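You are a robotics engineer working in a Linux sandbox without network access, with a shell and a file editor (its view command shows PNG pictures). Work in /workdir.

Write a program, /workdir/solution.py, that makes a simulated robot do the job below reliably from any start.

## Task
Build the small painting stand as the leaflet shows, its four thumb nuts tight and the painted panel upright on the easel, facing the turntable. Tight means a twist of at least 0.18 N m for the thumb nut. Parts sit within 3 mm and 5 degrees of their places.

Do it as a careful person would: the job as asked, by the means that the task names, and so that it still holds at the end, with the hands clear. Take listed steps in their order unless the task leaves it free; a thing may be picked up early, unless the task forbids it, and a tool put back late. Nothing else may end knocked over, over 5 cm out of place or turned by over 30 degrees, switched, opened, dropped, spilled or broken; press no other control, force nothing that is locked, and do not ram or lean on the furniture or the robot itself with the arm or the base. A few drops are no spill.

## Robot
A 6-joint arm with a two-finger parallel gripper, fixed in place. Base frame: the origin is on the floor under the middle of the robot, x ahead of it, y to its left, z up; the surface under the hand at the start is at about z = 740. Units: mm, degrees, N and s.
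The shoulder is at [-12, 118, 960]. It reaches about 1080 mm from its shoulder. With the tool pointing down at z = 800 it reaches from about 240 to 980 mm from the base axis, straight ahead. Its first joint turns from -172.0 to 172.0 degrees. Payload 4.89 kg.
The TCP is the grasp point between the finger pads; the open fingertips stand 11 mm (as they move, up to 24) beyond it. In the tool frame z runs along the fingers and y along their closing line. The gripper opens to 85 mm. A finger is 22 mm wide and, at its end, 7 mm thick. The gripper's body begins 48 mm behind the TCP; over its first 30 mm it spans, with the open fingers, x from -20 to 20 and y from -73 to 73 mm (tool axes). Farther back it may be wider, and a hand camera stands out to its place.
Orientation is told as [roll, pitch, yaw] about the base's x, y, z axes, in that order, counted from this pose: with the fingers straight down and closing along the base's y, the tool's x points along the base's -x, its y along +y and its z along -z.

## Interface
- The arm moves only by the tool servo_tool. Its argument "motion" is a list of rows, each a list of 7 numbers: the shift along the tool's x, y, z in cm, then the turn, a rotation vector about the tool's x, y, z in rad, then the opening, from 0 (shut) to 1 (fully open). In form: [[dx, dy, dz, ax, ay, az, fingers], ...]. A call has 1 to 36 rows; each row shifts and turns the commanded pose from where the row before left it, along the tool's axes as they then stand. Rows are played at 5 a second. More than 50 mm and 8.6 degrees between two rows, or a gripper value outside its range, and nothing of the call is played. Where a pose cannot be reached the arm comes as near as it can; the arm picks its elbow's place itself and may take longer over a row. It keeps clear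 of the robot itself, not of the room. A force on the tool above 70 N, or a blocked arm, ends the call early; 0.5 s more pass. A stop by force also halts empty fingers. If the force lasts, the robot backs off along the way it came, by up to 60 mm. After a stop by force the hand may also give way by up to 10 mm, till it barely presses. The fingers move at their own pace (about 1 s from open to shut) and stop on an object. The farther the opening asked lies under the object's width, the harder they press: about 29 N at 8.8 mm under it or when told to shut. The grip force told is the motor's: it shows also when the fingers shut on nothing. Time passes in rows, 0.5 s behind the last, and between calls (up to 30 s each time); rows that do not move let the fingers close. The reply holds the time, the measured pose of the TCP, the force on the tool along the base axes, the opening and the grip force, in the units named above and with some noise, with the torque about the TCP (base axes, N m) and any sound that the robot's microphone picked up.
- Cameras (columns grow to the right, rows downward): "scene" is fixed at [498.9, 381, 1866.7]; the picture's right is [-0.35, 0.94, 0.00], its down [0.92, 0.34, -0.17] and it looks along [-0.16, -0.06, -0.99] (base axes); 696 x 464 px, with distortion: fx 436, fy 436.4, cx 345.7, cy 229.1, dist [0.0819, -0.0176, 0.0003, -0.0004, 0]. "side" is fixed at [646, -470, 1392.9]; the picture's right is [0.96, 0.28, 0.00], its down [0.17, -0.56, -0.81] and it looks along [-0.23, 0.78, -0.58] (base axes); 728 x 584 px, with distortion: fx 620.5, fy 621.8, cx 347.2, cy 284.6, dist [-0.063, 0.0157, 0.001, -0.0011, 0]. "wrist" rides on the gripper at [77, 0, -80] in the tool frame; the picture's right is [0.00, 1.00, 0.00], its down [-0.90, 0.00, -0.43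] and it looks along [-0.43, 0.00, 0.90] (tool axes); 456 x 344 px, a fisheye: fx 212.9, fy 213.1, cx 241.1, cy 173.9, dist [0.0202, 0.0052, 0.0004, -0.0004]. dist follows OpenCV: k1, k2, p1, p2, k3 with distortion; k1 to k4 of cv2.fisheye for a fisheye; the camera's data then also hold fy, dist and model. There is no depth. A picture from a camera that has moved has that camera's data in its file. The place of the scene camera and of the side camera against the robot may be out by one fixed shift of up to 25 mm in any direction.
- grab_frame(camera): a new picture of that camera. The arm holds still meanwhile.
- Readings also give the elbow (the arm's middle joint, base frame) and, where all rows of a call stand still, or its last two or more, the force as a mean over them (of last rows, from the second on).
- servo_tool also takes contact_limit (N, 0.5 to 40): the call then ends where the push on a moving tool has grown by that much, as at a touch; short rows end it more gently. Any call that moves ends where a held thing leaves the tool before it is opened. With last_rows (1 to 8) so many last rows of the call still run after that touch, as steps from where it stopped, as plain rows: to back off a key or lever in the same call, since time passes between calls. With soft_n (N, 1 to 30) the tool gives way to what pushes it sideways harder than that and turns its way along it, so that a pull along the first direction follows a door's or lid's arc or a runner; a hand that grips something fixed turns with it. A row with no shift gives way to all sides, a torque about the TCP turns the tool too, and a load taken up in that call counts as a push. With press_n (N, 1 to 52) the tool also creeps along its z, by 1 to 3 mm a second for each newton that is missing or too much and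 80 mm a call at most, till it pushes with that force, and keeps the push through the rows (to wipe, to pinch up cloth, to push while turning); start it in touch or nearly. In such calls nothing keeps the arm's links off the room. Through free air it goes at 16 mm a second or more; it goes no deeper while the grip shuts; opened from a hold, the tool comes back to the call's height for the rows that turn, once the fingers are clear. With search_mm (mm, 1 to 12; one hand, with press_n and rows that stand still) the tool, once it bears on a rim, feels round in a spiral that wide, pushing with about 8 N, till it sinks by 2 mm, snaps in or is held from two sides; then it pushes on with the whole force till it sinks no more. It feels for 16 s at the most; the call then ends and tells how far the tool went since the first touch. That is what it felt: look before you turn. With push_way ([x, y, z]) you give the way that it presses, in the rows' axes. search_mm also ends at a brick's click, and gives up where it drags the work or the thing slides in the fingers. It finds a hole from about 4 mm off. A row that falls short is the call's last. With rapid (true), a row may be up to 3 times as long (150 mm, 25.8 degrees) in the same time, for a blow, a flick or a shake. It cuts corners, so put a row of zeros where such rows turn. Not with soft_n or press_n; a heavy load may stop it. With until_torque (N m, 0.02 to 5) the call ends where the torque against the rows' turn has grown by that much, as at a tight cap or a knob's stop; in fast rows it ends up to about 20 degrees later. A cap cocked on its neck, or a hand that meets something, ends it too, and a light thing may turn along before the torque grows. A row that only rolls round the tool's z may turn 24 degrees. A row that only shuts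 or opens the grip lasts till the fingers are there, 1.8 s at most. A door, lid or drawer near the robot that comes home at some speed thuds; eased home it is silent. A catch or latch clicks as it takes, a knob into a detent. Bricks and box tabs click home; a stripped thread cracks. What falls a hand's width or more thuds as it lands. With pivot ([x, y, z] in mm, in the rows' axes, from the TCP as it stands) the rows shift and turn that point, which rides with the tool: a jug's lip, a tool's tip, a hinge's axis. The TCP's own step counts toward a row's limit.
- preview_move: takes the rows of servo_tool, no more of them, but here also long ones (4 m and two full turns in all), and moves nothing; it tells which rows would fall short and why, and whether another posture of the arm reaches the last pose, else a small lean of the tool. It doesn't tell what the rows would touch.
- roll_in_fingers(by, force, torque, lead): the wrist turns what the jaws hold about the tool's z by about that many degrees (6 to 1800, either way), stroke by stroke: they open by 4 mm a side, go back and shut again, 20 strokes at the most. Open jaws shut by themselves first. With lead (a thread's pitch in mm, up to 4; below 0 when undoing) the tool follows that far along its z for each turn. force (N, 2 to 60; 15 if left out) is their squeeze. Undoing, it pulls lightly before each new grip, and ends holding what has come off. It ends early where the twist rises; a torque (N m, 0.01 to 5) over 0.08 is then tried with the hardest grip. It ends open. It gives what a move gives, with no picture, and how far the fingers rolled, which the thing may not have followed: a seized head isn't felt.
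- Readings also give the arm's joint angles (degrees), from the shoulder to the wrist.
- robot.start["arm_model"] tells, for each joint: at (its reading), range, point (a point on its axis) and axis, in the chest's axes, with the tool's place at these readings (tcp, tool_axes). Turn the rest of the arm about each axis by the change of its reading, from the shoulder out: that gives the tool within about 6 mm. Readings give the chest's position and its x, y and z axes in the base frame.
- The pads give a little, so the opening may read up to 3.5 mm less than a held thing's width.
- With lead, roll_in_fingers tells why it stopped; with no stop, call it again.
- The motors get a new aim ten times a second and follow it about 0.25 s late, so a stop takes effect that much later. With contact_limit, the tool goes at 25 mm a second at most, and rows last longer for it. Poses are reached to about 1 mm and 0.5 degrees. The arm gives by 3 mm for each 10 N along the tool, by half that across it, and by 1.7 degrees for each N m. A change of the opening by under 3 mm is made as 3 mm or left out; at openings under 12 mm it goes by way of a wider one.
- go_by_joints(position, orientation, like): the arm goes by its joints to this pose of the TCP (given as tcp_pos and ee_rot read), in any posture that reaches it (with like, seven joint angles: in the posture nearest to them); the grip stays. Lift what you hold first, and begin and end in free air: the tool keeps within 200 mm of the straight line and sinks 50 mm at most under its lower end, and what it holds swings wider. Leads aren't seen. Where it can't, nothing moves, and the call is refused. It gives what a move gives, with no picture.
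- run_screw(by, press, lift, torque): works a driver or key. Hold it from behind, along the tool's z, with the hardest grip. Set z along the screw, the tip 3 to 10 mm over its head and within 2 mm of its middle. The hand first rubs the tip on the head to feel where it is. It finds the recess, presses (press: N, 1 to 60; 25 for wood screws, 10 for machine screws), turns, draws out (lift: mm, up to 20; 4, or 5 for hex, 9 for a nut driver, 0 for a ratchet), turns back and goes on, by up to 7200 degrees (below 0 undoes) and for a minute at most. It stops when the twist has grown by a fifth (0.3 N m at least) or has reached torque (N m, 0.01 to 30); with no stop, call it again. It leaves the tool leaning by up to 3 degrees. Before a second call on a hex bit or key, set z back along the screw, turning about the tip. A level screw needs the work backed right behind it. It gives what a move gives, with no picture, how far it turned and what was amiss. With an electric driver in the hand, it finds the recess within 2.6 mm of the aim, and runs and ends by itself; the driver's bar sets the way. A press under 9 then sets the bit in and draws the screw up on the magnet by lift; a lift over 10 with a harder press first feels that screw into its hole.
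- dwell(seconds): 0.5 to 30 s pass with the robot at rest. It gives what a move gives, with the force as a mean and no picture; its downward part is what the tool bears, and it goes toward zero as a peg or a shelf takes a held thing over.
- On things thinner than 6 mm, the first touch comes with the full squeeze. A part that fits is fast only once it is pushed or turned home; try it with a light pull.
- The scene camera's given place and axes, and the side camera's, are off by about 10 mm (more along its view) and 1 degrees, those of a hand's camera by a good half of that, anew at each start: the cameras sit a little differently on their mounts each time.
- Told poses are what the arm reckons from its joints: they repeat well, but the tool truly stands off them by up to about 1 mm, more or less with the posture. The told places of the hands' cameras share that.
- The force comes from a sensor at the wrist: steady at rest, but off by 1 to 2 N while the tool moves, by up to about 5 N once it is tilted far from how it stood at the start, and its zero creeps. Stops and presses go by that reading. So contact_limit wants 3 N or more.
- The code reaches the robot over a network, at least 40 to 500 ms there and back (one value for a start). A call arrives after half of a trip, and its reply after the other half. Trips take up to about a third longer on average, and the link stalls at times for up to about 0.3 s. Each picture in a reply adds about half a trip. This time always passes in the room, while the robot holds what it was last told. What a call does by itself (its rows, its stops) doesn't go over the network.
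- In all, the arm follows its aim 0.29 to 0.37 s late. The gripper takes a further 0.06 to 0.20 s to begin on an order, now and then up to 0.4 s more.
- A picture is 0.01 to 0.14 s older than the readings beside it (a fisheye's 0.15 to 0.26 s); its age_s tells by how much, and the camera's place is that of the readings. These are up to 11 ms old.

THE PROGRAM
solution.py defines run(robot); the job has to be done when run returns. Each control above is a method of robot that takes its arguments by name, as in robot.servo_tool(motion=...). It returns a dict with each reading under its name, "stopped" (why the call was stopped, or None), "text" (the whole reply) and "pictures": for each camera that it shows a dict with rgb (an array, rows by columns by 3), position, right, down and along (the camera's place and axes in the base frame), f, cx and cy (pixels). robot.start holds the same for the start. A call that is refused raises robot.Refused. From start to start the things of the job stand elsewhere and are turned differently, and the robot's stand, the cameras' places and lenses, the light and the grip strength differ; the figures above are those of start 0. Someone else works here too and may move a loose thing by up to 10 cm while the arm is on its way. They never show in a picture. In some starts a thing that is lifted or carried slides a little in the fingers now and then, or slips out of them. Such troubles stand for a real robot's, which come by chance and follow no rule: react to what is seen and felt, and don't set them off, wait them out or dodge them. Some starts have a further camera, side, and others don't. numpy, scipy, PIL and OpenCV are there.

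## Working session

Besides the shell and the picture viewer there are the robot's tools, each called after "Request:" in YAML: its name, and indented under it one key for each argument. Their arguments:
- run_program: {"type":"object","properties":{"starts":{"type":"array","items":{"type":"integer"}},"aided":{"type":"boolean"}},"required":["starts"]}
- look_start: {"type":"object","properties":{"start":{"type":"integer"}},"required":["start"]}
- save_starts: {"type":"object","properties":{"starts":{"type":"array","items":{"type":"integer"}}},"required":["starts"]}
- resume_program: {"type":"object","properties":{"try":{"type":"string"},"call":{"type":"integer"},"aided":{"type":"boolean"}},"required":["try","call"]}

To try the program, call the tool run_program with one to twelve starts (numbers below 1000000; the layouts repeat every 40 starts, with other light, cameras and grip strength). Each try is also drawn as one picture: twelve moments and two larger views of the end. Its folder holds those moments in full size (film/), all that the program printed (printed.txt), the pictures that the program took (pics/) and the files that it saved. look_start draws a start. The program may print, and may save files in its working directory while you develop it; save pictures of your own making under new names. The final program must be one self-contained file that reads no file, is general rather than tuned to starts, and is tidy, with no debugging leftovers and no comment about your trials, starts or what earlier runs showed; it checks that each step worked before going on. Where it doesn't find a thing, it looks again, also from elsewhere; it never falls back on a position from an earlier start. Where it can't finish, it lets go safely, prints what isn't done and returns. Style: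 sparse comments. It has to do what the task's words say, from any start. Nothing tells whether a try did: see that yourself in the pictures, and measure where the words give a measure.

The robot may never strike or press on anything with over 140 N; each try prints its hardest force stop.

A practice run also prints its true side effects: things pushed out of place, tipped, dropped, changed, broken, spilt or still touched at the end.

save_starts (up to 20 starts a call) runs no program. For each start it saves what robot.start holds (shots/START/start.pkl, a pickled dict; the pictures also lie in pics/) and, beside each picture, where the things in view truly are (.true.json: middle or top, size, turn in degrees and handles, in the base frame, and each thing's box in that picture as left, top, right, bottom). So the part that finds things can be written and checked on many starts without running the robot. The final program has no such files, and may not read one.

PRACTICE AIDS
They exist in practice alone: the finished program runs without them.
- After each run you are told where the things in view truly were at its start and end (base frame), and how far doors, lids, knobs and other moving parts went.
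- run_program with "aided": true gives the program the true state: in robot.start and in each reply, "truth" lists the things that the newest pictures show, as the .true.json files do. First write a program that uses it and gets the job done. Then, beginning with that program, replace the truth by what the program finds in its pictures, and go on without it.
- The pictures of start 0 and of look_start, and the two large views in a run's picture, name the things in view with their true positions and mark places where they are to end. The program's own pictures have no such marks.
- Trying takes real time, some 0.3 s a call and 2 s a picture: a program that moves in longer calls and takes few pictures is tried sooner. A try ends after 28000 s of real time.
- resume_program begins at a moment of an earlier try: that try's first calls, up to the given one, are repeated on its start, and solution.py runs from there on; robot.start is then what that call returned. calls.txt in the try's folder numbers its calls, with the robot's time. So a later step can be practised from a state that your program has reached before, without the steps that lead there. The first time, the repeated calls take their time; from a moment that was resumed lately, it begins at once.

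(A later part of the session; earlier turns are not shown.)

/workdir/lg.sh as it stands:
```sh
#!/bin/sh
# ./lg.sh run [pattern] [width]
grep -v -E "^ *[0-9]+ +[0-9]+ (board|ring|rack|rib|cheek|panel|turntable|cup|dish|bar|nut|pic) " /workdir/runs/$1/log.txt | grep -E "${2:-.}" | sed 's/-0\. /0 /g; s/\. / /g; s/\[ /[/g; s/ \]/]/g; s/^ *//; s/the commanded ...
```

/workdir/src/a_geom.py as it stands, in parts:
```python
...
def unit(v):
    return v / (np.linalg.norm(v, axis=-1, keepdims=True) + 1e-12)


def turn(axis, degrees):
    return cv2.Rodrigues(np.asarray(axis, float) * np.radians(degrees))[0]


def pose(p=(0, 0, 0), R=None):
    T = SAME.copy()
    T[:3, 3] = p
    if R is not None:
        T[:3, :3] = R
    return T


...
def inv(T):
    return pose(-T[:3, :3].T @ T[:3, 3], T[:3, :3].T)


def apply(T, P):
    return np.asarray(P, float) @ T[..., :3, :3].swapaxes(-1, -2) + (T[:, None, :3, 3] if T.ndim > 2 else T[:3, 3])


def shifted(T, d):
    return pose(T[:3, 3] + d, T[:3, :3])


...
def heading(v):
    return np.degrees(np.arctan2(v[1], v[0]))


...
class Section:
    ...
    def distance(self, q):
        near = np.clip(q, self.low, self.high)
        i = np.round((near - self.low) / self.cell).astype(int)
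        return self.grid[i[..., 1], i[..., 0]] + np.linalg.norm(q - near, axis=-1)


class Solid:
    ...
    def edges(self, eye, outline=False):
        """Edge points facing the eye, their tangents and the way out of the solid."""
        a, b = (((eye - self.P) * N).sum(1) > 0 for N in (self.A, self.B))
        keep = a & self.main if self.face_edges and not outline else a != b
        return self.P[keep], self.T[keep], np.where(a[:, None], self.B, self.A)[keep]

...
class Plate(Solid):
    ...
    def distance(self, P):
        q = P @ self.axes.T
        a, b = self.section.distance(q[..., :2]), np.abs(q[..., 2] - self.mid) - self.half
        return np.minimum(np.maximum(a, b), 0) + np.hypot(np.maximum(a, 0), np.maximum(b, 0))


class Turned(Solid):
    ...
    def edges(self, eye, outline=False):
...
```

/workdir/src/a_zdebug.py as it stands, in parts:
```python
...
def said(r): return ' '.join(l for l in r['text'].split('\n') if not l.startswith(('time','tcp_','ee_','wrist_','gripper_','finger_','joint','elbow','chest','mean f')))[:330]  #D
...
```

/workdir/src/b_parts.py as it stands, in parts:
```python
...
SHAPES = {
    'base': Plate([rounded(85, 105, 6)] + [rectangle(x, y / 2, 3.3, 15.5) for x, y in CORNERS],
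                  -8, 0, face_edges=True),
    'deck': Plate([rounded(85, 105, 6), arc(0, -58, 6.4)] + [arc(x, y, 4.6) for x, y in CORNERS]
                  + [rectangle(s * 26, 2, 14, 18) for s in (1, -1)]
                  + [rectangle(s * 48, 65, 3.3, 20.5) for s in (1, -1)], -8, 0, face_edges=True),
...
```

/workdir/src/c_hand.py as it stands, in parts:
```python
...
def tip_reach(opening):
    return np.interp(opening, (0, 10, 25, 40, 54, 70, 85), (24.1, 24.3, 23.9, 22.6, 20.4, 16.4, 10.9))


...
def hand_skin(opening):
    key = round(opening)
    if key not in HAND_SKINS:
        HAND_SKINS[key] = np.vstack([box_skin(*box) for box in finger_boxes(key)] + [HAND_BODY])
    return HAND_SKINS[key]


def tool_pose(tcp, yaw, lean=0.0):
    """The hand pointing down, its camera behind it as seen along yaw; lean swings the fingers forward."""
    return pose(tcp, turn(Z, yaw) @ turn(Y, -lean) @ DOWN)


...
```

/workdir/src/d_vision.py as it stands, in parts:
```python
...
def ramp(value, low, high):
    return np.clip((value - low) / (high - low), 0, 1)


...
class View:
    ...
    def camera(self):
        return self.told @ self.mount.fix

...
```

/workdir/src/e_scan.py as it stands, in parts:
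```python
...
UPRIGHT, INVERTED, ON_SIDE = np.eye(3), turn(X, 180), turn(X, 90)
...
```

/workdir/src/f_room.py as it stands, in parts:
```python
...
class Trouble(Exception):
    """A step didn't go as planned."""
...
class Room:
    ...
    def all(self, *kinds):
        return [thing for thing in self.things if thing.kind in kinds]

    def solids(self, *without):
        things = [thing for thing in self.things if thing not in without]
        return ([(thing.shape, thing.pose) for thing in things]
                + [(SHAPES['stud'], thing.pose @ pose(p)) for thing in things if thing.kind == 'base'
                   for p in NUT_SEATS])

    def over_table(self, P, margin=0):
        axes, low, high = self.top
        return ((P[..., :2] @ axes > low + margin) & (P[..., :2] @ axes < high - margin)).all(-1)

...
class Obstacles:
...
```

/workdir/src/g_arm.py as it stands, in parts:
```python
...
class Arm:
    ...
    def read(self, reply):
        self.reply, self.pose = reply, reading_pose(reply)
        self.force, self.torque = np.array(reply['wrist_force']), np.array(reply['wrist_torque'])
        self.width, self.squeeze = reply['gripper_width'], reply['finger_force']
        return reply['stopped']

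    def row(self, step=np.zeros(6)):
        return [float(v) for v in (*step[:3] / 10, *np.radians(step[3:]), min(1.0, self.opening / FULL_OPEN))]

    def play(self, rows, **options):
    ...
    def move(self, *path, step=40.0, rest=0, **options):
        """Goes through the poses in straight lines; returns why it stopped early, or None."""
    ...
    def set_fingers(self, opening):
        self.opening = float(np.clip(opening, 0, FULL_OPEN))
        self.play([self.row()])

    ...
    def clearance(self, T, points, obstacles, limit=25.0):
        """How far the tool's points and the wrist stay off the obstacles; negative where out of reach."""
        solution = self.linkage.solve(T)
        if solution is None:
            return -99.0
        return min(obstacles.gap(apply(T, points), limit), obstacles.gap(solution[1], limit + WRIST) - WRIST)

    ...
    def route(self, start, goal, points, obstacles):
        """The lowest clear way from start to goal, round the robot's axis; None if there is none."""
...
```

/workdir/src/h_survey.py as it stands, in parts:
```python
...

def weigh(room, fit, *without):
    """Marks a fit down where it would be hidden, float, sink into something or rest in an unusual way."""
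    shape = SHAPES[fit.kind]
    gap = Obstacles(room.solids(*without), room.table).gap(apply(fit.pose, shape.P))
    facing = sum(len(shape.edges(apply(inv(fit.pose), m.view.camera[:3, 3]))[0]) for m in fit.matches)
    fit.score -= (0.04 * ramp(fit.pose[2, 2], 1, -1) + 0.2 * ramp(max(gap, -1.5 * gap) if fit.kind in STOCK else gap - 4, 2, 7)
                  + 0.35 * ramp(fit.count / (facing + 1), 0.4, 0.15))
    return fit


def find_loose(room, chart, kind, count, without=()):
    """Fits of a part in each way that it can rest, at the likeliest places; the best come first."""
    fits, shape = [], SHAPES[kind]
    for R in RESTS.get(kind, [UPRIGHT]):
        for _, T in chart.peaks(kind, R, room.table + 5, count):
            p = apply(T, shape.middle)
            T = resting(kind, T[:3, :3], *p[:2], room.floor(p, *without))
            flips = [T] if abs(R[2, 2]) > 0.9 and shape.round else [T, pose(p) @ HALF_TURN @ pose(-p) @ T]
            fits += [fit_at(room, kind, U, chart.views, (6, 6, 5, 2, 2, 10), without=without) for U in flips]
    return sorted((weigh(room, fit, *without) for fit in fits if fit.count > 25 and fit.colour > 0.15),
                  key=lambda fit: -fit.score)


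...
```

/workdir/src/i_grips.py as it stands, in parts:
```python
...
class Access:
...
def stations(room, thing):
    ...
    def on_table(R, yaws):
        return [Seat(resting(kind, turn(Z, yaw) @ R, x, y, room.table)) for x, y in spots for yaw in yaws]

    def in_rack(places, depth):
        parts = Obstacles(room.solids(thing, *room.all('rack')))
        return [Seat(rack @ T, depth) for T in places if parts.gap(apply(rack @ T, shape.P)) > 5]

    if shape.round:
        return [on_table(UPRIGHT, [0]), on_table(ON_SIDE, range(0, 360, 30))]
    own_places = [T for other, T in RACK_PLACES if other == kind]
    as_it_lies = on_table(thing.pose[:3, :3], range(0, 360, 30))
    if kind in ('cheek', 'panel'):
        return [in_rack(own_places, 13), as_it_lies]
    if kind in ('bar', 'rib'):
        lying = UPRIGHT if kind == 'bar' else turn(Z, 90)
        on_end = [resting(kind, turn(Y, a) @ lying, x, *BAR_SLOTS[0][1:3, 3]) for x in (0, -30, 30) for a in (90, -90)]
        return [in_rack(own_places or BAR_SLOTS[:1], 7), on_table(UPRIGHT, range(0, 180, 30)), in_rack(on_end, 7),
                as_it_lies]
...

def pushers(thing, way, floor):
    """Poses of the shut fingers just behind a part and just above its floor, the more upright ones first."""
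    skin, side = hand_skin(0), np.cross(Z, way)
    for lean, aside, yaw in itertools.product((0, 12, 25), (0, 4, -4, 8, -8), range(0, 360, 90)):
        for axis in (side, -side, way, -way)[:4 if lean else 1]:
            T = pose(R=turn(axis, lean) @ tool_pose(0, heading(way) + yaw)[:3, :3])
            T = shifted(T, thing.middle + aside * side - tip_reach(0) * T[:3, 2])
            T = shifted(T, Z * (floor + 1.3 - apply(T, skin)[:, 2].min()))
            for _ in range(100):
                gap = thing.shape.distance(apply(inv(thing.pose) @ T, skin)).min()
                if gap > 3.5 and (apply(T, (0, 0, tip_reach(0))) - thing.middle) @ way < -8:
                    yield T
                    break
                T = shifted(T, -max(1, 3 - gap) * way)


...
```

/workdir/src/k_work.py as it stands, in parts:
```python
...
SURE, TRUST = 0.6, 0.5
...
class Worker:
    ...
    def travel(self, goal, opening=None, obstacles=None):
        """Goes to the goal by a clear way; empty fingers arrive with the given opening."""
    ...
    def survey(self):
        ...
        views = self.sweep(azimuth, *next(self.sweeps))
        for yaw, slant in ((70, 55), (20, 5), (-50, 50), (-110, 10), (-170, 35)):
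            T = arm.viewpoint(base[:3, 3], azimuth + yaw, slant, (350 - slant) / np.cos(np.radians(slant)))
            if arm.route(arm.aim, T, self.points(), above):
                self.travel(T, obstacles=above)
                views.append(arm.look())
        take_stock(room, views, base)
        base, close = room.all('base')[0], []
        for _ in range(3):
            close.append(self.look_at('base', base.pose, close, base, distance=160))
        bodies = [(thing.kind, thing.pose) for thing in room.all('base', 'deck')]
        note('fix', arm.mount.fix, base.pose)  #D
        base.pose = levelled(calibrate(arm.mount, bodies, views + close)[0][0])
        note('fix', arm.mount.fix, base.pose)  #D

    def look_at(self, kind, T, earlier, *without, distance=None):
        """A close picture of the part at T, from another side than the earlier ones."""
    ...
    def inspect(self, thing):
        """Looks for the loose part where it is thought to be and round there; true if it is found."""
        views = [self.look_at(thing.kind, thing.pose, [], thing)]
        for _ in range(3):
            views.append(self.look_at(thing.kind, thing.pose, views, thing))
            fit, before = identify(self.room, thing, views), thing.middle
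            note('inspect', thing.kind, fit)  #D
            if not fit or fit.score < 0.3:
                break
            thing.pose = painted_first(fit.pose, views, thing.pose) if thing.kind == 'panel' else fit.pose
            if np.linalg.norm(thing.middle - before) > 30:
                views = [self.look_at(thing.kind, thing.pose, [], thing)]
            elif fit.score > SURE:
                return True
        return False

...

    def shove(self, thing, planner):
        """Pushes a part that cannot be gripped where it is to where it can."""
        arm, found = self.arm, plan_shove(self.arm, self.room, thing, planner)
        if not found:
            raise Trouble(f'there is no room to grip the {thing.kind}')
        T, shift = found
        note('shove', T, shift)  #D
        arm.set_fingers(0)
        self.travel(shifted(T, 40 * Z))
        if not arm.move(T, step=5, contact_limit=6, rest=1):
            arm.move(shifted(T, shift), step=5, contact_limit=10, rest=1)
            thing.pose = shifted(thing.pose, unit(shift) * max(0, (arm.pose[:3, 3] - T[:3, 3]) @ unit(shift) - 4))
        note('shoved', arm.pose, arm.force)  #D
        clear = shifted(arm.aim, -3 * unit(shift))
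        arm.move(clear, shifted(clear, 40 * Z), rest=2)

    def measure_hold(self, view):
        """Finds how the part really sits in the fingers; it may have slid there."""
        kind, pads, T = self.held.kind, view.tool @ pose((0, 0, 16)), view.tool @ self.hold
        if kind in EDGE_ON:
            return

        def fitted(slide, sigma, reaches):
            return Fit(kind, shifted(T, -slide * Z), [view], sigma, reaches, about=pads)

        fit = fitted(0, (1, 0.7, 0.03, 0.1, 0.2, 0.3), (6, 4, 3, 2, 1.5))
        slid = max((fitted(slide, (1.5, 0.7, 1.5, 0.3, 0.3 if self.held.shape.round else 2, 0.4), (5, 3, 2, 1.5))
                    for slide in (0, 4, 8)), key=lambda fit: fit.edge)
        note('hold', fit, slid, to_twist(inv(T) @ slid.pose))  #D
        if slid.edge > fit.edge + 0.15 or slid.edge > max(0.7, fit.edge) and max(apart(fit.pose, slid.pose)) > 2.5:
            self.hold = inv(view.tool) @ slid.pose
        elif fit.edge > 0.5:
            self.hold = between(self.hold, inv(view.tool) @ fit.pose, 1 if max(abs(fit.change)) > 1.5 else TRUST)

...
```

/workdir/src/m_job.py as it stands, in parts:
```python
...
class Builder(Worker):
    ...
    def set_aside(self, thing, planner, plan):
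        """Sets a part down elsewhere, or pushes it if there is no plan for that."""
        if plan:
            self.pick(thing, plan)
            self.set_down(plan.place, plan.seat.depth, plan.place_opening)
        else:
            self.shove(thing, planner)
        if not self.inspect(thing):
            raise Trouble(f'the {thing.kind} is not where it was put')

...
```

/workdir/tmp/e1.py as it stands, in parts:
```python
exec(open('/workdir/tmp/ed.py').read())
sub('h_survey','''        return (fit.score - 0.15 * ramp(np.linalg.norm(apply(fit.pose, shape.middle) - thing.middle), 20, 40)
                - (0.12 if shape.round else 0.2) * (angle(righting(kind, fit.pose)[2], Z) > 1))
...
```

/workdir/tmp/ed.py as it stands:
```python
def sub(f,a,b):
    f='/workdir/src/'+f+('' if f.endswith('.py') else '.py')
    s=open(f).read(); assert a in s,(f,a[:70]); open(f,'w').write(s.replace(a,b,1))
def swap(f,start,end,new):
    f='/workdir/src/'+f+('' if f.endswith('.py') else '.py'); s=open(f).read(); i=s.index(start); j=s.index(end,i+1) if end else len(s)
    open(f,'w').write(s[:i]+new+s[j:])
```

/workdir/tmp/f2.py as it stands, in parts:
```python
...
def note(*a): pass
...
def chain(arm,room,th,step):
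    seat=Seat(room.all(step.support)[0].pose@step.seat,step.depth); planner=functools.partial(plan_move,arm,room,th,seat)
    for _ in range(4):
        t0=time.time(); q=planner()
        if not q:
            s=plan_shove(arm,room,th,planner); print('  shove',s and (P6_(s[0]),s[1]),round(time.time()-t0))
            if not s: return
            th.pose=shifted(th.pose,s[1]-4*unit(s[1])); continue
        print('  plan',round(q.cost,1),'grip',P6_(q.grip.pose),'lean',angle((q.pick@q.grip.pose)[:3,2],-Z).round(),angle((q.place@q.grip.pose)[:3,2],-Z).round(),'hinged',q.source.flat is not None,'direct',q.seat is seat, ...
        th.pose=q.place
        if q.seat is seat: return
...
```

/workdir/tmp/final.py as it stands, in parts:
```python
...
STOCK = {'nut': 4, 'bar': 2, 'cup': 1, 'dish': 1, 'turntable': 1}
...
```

View /workdir/tmp/a.png

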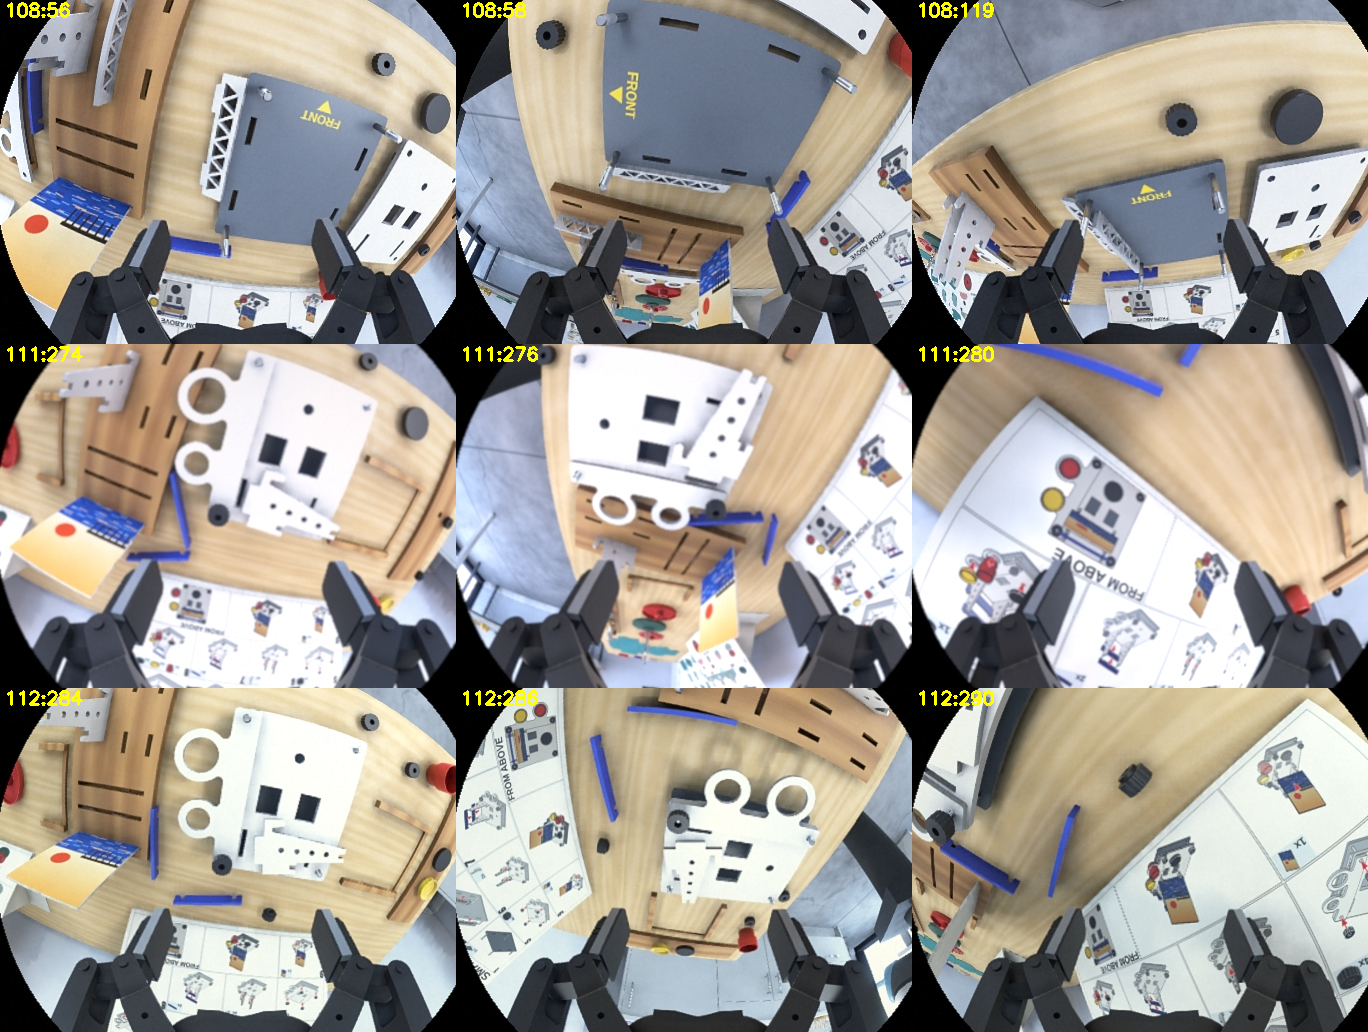

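```bash
cd /workdir && cat > tmp/e9.py <<'EOF'
exec(open('/workdir/tmp/ed.py').read())
swap('i_grips','def pushers(',None,'''def pressing(thing, along):
    """Poses of the shut fingers on top of a part, the more upright and central ones first."""
    tip = hand_skin(0)[hand_skin(0)[:, 2] > tip_reach(0) - 0.5]
    for lean, offset, yaw in itertools.product((0, 15, 30), (0, 0.3, -0.3, 0.6, -0.6), range(0, 360, 90)):
        for axis in range(0, 360 if lean else 1, 90):
            T = pose(R=turn(turn(Z, axis) @ along, lean) @ tool_pose(0, heading(along) + yaw)[:3, :3])
            T = shifted(T, thing.middle + offset * thing.shape.radius * along - tip_reach(0) * T[:3, 2])
            heights = np.arange(30, -10, -0.5)
            P = apply(inv(thing.pose), apply(T, tip) + heights[:, None, None] * Z)
            touching = thing.shape.distance(P).min(1) < 0
            if touching.any():
                yield shifted(T, heights[touching.argmax()] * Z)


def plan_drag(arm, room, thing, planner):
    """A slide under the fingertips after which the planner finds a grip, or else one into the open."""
    start, middle, shape = thing.pose, thing.middle, thing.shape
    obstacles, floor = Obstacles(room.solids(thing), room.table), room.floor(middle, thing)
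    around = Obstacles(room.solids(thing, *room.all('rack', 'board')))
    P = apply(start, shape.P)
    raised, skin = P + 2.5 * Z, hand_skin(0)
    along = unit(max(start[:3, :3].T * (shape.high - shape.low)[:, None] * (1, 1, 0), key=np.linalg.norm))
    tools, slides = list(pressing(thing, along)), []
    for yaw, length in itertools.product(range(0, 360, 45), (30, 45, 70, 100, 140, 190)):
        way = turn(Z, yaw) @ along
        shifts, beyond = np.linspace(0, length, length // 10 + 2)[:, None] * way, middle + (length + 12) * way
        if (room.over_table(beyond, 15) and (room.floor(beyond, thing) == floor or thing.kind != 'panel')
                and min(obstacles.gap(raised + d, 2) for d in shifts) >= min(0, obstacles.gap(raised) - 1.5)):
            space = around.gap(P + shifts[-1] + 10 * Z, 60) - around.gap(P + 10 * Z, 60)
            slides.append((length / 4 + 8 * (yaw % 90 > 0) - space * (thing.kind != 'panel'), shifts))
    found = []
    for cost, shifts in sorted(slides, key=lambda slide: slide[0]):
        free = (T for T in tools if all(arm.clearance(shifted(T, d), skin, obstacles, 3) > 2
                                        for d in (*shifts, 40 * Z, shifts[-1] + 40 * Z)))
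        T = next((T for T in free if arm.route(arm.aim, shifted(T, 40 * Z), skin, obstacles)), None)
        if T is not None:
            thing.pose = shifted(start, shifts[-1])
            possible = planner()
            thing.pose = start
            if possible:
                return T, shifts[-1]
            found.append((T, shifts[-1]) if cost < 5 else None)
            if len(found) > 14:
                break
    return found[0] if found else None
''')
swap('k_work','    def shove(','    def measure_hold','''    def drag(self, thing, planner):
        """Slides a part that cannot be gripped where it is to where it can."""
        arm, found = self.arm, plan_drag(self.arm, self.room, thing, planner)
        if not found:
            raise Trouble(f'there is no room to grip the {thing.kind}')
        T, shift = found
        note('drag', T, shift)  #D
        arm.set_fingers(0)
        self.travel(shifted(T, 40 * Z))
        arm.move(shifted(T, 10 * Z), contact_limit=5) or arm.move(shifted(T, -25 * Z), step=1.5, contact_limit=4)
        note('touch', arm.pose, arm.force)  #D
        start, down = arm.pose, [float(v) for v in -arm.pose[2, :3]]
        arm.play([arm.row()] * 3, press_n=6, push_way=down)
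        arm.move(shifted(arm.aim, shift), step=6, rest=1, press_n=6, push_way=down, contact_limit=20)
        thing.pose = shifted(thing.pose, (arm.pose - start)[:3, 3] * (1, 1, 0))
        note('dragged', arm.pose, arm.force, said(arm.reply))  #D
        arm.move(shifted(arm.aim, 40 * Z), rest=2)

''')
sub('m_job','self.shove(thing, planner)','self.drag(thing, planner)')
sub('m_job','or pushes it if','or drags it if')
sub('i_grips','''        return [on_table(UPRIGHT, [0]), on_table(ON_SIDE, range(0, 360, 30))]
''','''        return [on_table(UPRIGHT, [0]), on_table(ON_SIDE, range(0, 360, 30)), on_table(INVERTED, [0])]
''')
swap('h_survey','def weigh(','def find_loose(','''def weigh(room, fit, *without):
    """Marks a fit down where it would be hidden, float, sink into something or rest in an unusual way."""
    shape = SHAPES[fit.kind]
    P = apply(fit.pose, shape.P)
    gap = Obstacles(room.solids(*without), room.table).gap(P)
    misfit = max(gap, -1.5 * gap) if fit.kind in STOCK else gap - 4
    facing = sum(len(shape.edges(apply(inv(fit.pose), m.view.camera[:3, 3]))[0]) for m in fit.matches)
    fit.score -= (0.04 * ramp(fit.pose[2, 2], 1, -1) + 0.2 * ramp(misfit, 2, 7)
                  + 0.3 * ramp(room.table - P[:, 2].min(), 4, 8) + 0.35 * ramp(fit.count / (facing + 1), 0.4, 0.15))
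    return fit


''')
sub('k_work','''            if np.linalg.norm(thing.middle - before) > 30:
                views = [self.look_at(thing.kind, thing.pose, [], thing)]
            elif fit.score > SURE:
                return True
''','''            moved = np.linalg.norm(thing.middle - before)
            if moved > 30:
                views = [self.look_at(thing.kind, thing.pose, [], thing)]
            elif fit.score > SURE or len(views) > 2 and moved < 1.5 and fit.edge > 0.7 and fit.score > 0.42:
                return True
''')
sub('k_work','''        for _ in range(3):
            views.append(self.look_at(thing.kind, thing.pose, views, thing))
            fit, before''','''        for _ in range(4):
            views.append(self.look_at(thing.kind, thing.pose, views, thing))
            fit, before''')
EOF
python3 tmp/e9.py; sed -i 's/plan_shove/plan_drag/; s/s\[1\]-4\*unit(s\[1\])/s[1]/' tmp/f2.py; (python3 tmp/h9.py 93:332 105:94 104:1054 026_start61:581 > tmp/o1.txt 2>&1 & python3 tmp/h9.py 109:157 106:456 108:58 2>&1; wait; cat tmp/o1.txt) | grep -v Gimbal; ./lg.sh 026_start61 "inspect bar" 100
```

```text
109:157 rib [333.1 311.8 744.  -19.  -75.   69.1] grips 0 stations [2, 18, 6, 36]
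  shove (array([343.59, 290.06, 778.17, 180.  ,   0.  , -39.3 ]), array([-44.33, -54.17,   0.  ])) 10
  plan 7.2 grip [-21.81  18.    13.    90.     0.    90.  ] lean 15.0 15.0 hinged False direct False 40 9
  plan 10.3 grip [ 19.82 -18.24  13.   -90.     0.    40.  ] lean 47.0 40.0 hinged False direct False 40 1
  plan 6.7 grip [  0.    -6.23  33.12 180.    20.   -90.  ] lean 70.0 20.0 hinged False direct True 20 0
106:456 bar [ 725.8  442.3  743.7   90.     0.  -100.7] grips 4 stations [1, 12, 6, 24]
  shove (array([724.63, 461.76, 771.98, 180.  ,  15.  , -10.7 ]), array([29.48, -5.57,  0.  ])) 30
  shove None 29
108:58 rib [ 431.2  468.2  748.2 -133.1  -90.     0. ] grips 0 stations [1, 6, 6, 12]
  shove None 34
93:332 cheek [575.6 158.8 761.3 -95.3  89.9 -85.3] grips 0 stations [2, 36]
  shove (array([ 628.78,  168.18,  788.39, -180.  ,    0.  , -170.  ]), array([  5.21, -29.54,   0.  ])) 3
  plan 10.4 grip [ -22.35    5.75   73.54 -167.81   59.43 -169.46] lean 30.0 60.0 hinged False direct False 47 0
  plan 0.1 grip [  0.     9.   118.22 180.     0.   -90.  ] lean 0.0 0.0 hinged False direct True 20 0
105:94 rib [696.  419.8 743.2   5.6 -77.2  31.1] grips 0 stations [2, 12, 6, 24]
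  shove None 27
104:1054 turntable [ 331.1  476.   759.3 -180.     0.     0.4] grips 16 stations [4, 48, 4]
  plan 8.5 grip [  0.    -6.64  -4.23   0.   -20.   -90.  ] lean 20.0 70.0 hinged False direct False 68 5
  plan 10.3 grip [  0.     6.64  32.23 180.    20.    90.  ] lean 70.0 20.0 hinged False direct True 68 3
Traceback (most recent call last):
  File "/workdir/tmp/h9.py", line 18, in <module>
    arm,room,th,step=case(a); src=Access(arm,room,th,sources(th))
                     ~~~~^^^
  File "/workdir/tmp/h9.py", line 9, in case
    L=open(f'/workdir/runs/{run}/log.txt').read(); m=re.search(rf'^ *{call} +\d+ inspect (\w+) <\[([^\]]*)\]',L,re.M); kind=m[1]
                                                                                                                            ~^^^
TypeError: 'NoneType' object is not subscriptable
536  1193 inspect bar <[663.5 330.9 750.2 0 0 -43.9] d[-0.2 -0.4 -0.3 0 0 0] e0.96 c0.91 s0.94 n161>
558  1247 inspect bar <[636.4 301.7 749.9 0 0 135.9] d[-0.5 0.3 -0.2 0 0 -0.4] e0.85 c0.74 s0.80 n25
582  1311 inspect bar <[706.9 396.9 739.1 0 0 135.7] d[-0.1 -0.1 -0.2 0 0 0] e0.98 c0.52 s0.75 n275>
590  1353 inspect bar <[707 396.9 739.4 0 0 -44.5] d[0 0.1 -0.1 0 0 0.2] e0.94 c0.60 s0.77 n277>
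```

```bash
cd /workdir && wc -l src/*.py && cat build.sh final.sh && cat tmp/drop.py
```

```text
   241 src/a_geom.py
    24 src/a_zdebug.py
    50 src/b_parts.py
    46 src/base0.py
    95 src/c_hand.py
    42 src/cam0.py
   254 src/d_vision.py
    71 src/e_scan.py
    64 src/f_room.py
   163 src/g_arm.py
   285 src/h_survey.py
   277 src/i_grips.py
    14 src/j_steps.py
   307 src/k_work.py
   284 src/m_job.py
  2217 total
#!/bin/sh
# ./build.sh [extra file]  -> solution.py
cd /workdir
cat src/[a-y]_*.py $1 > solution.py
python3 -m py_compile solution.py
#!/bin/sh
# the program without debugging lines -> $1 (default solution.py)
cd /workdir
cat src/[a-y]_*.py | grep -v '#D$' > ${1:-solution.py}
python3 -m py_compile ${1:-solution.py}


import random
class Dropper(Builder):
    def hover(self, place, depth):
        arm, kind = self.arm, self.held.kind
        if kind in self.victims and not self.recovering:
            self.victims.remove(kind)
            play = arm.play
            def dropping(rows, **options):
                if len(rows) < 6:
                    return play(rows, **options)
                arm.play = play
                k = self.chance.randint(0, min(len(rows) - 5, 19))
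                wide = min(1.0, (arm.width + 16) / 85)
                play(rows[:k] + [r[:6] + [wide] for r in rows[k:k + 3]])
                note('DROP', kind, k, len(rows), arm.pose @ self.hold)
                arm.aim, arm.aim_known = arm.pose, False
                arm.set_fingers(0)
                raise Slipped('dropped')
            arm.play = dropping
        return super().hover(place, depth)

    def recover(self, trouble):
        self.recovering = True
        try:
            return super().recover(trouble)
        finally:
            self.recovering = False


def run(robot):
    robot = Spy(robot)
    b = Dropper(robot)
    b.chance, b.recovering = random.Random(int(abs(robot.start['tcp_pos'][0]) * 1000 + robot.start['pictures']['wrist']['rgb'].sum())), False
    b.victims = b.chance.sample(['rib', 'deck'], 1) + ['nut', 'cheek', 'bar', 'cup', 'dish', 'turntable', 'panel']
    b.attempt(b.survey)
    for n, step in enumerate(STEPS):
        if n in (5, 6, 7):
            continue
        save(b, step.kind)
        try:
            b.attempt(b.fit_part, step)
        except Trouble as trouble:
            print('FAILED', step.kind, trouble)
            if n < 4:
                break
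    with contextlib.suppress(Trouble):
        b.park()
```

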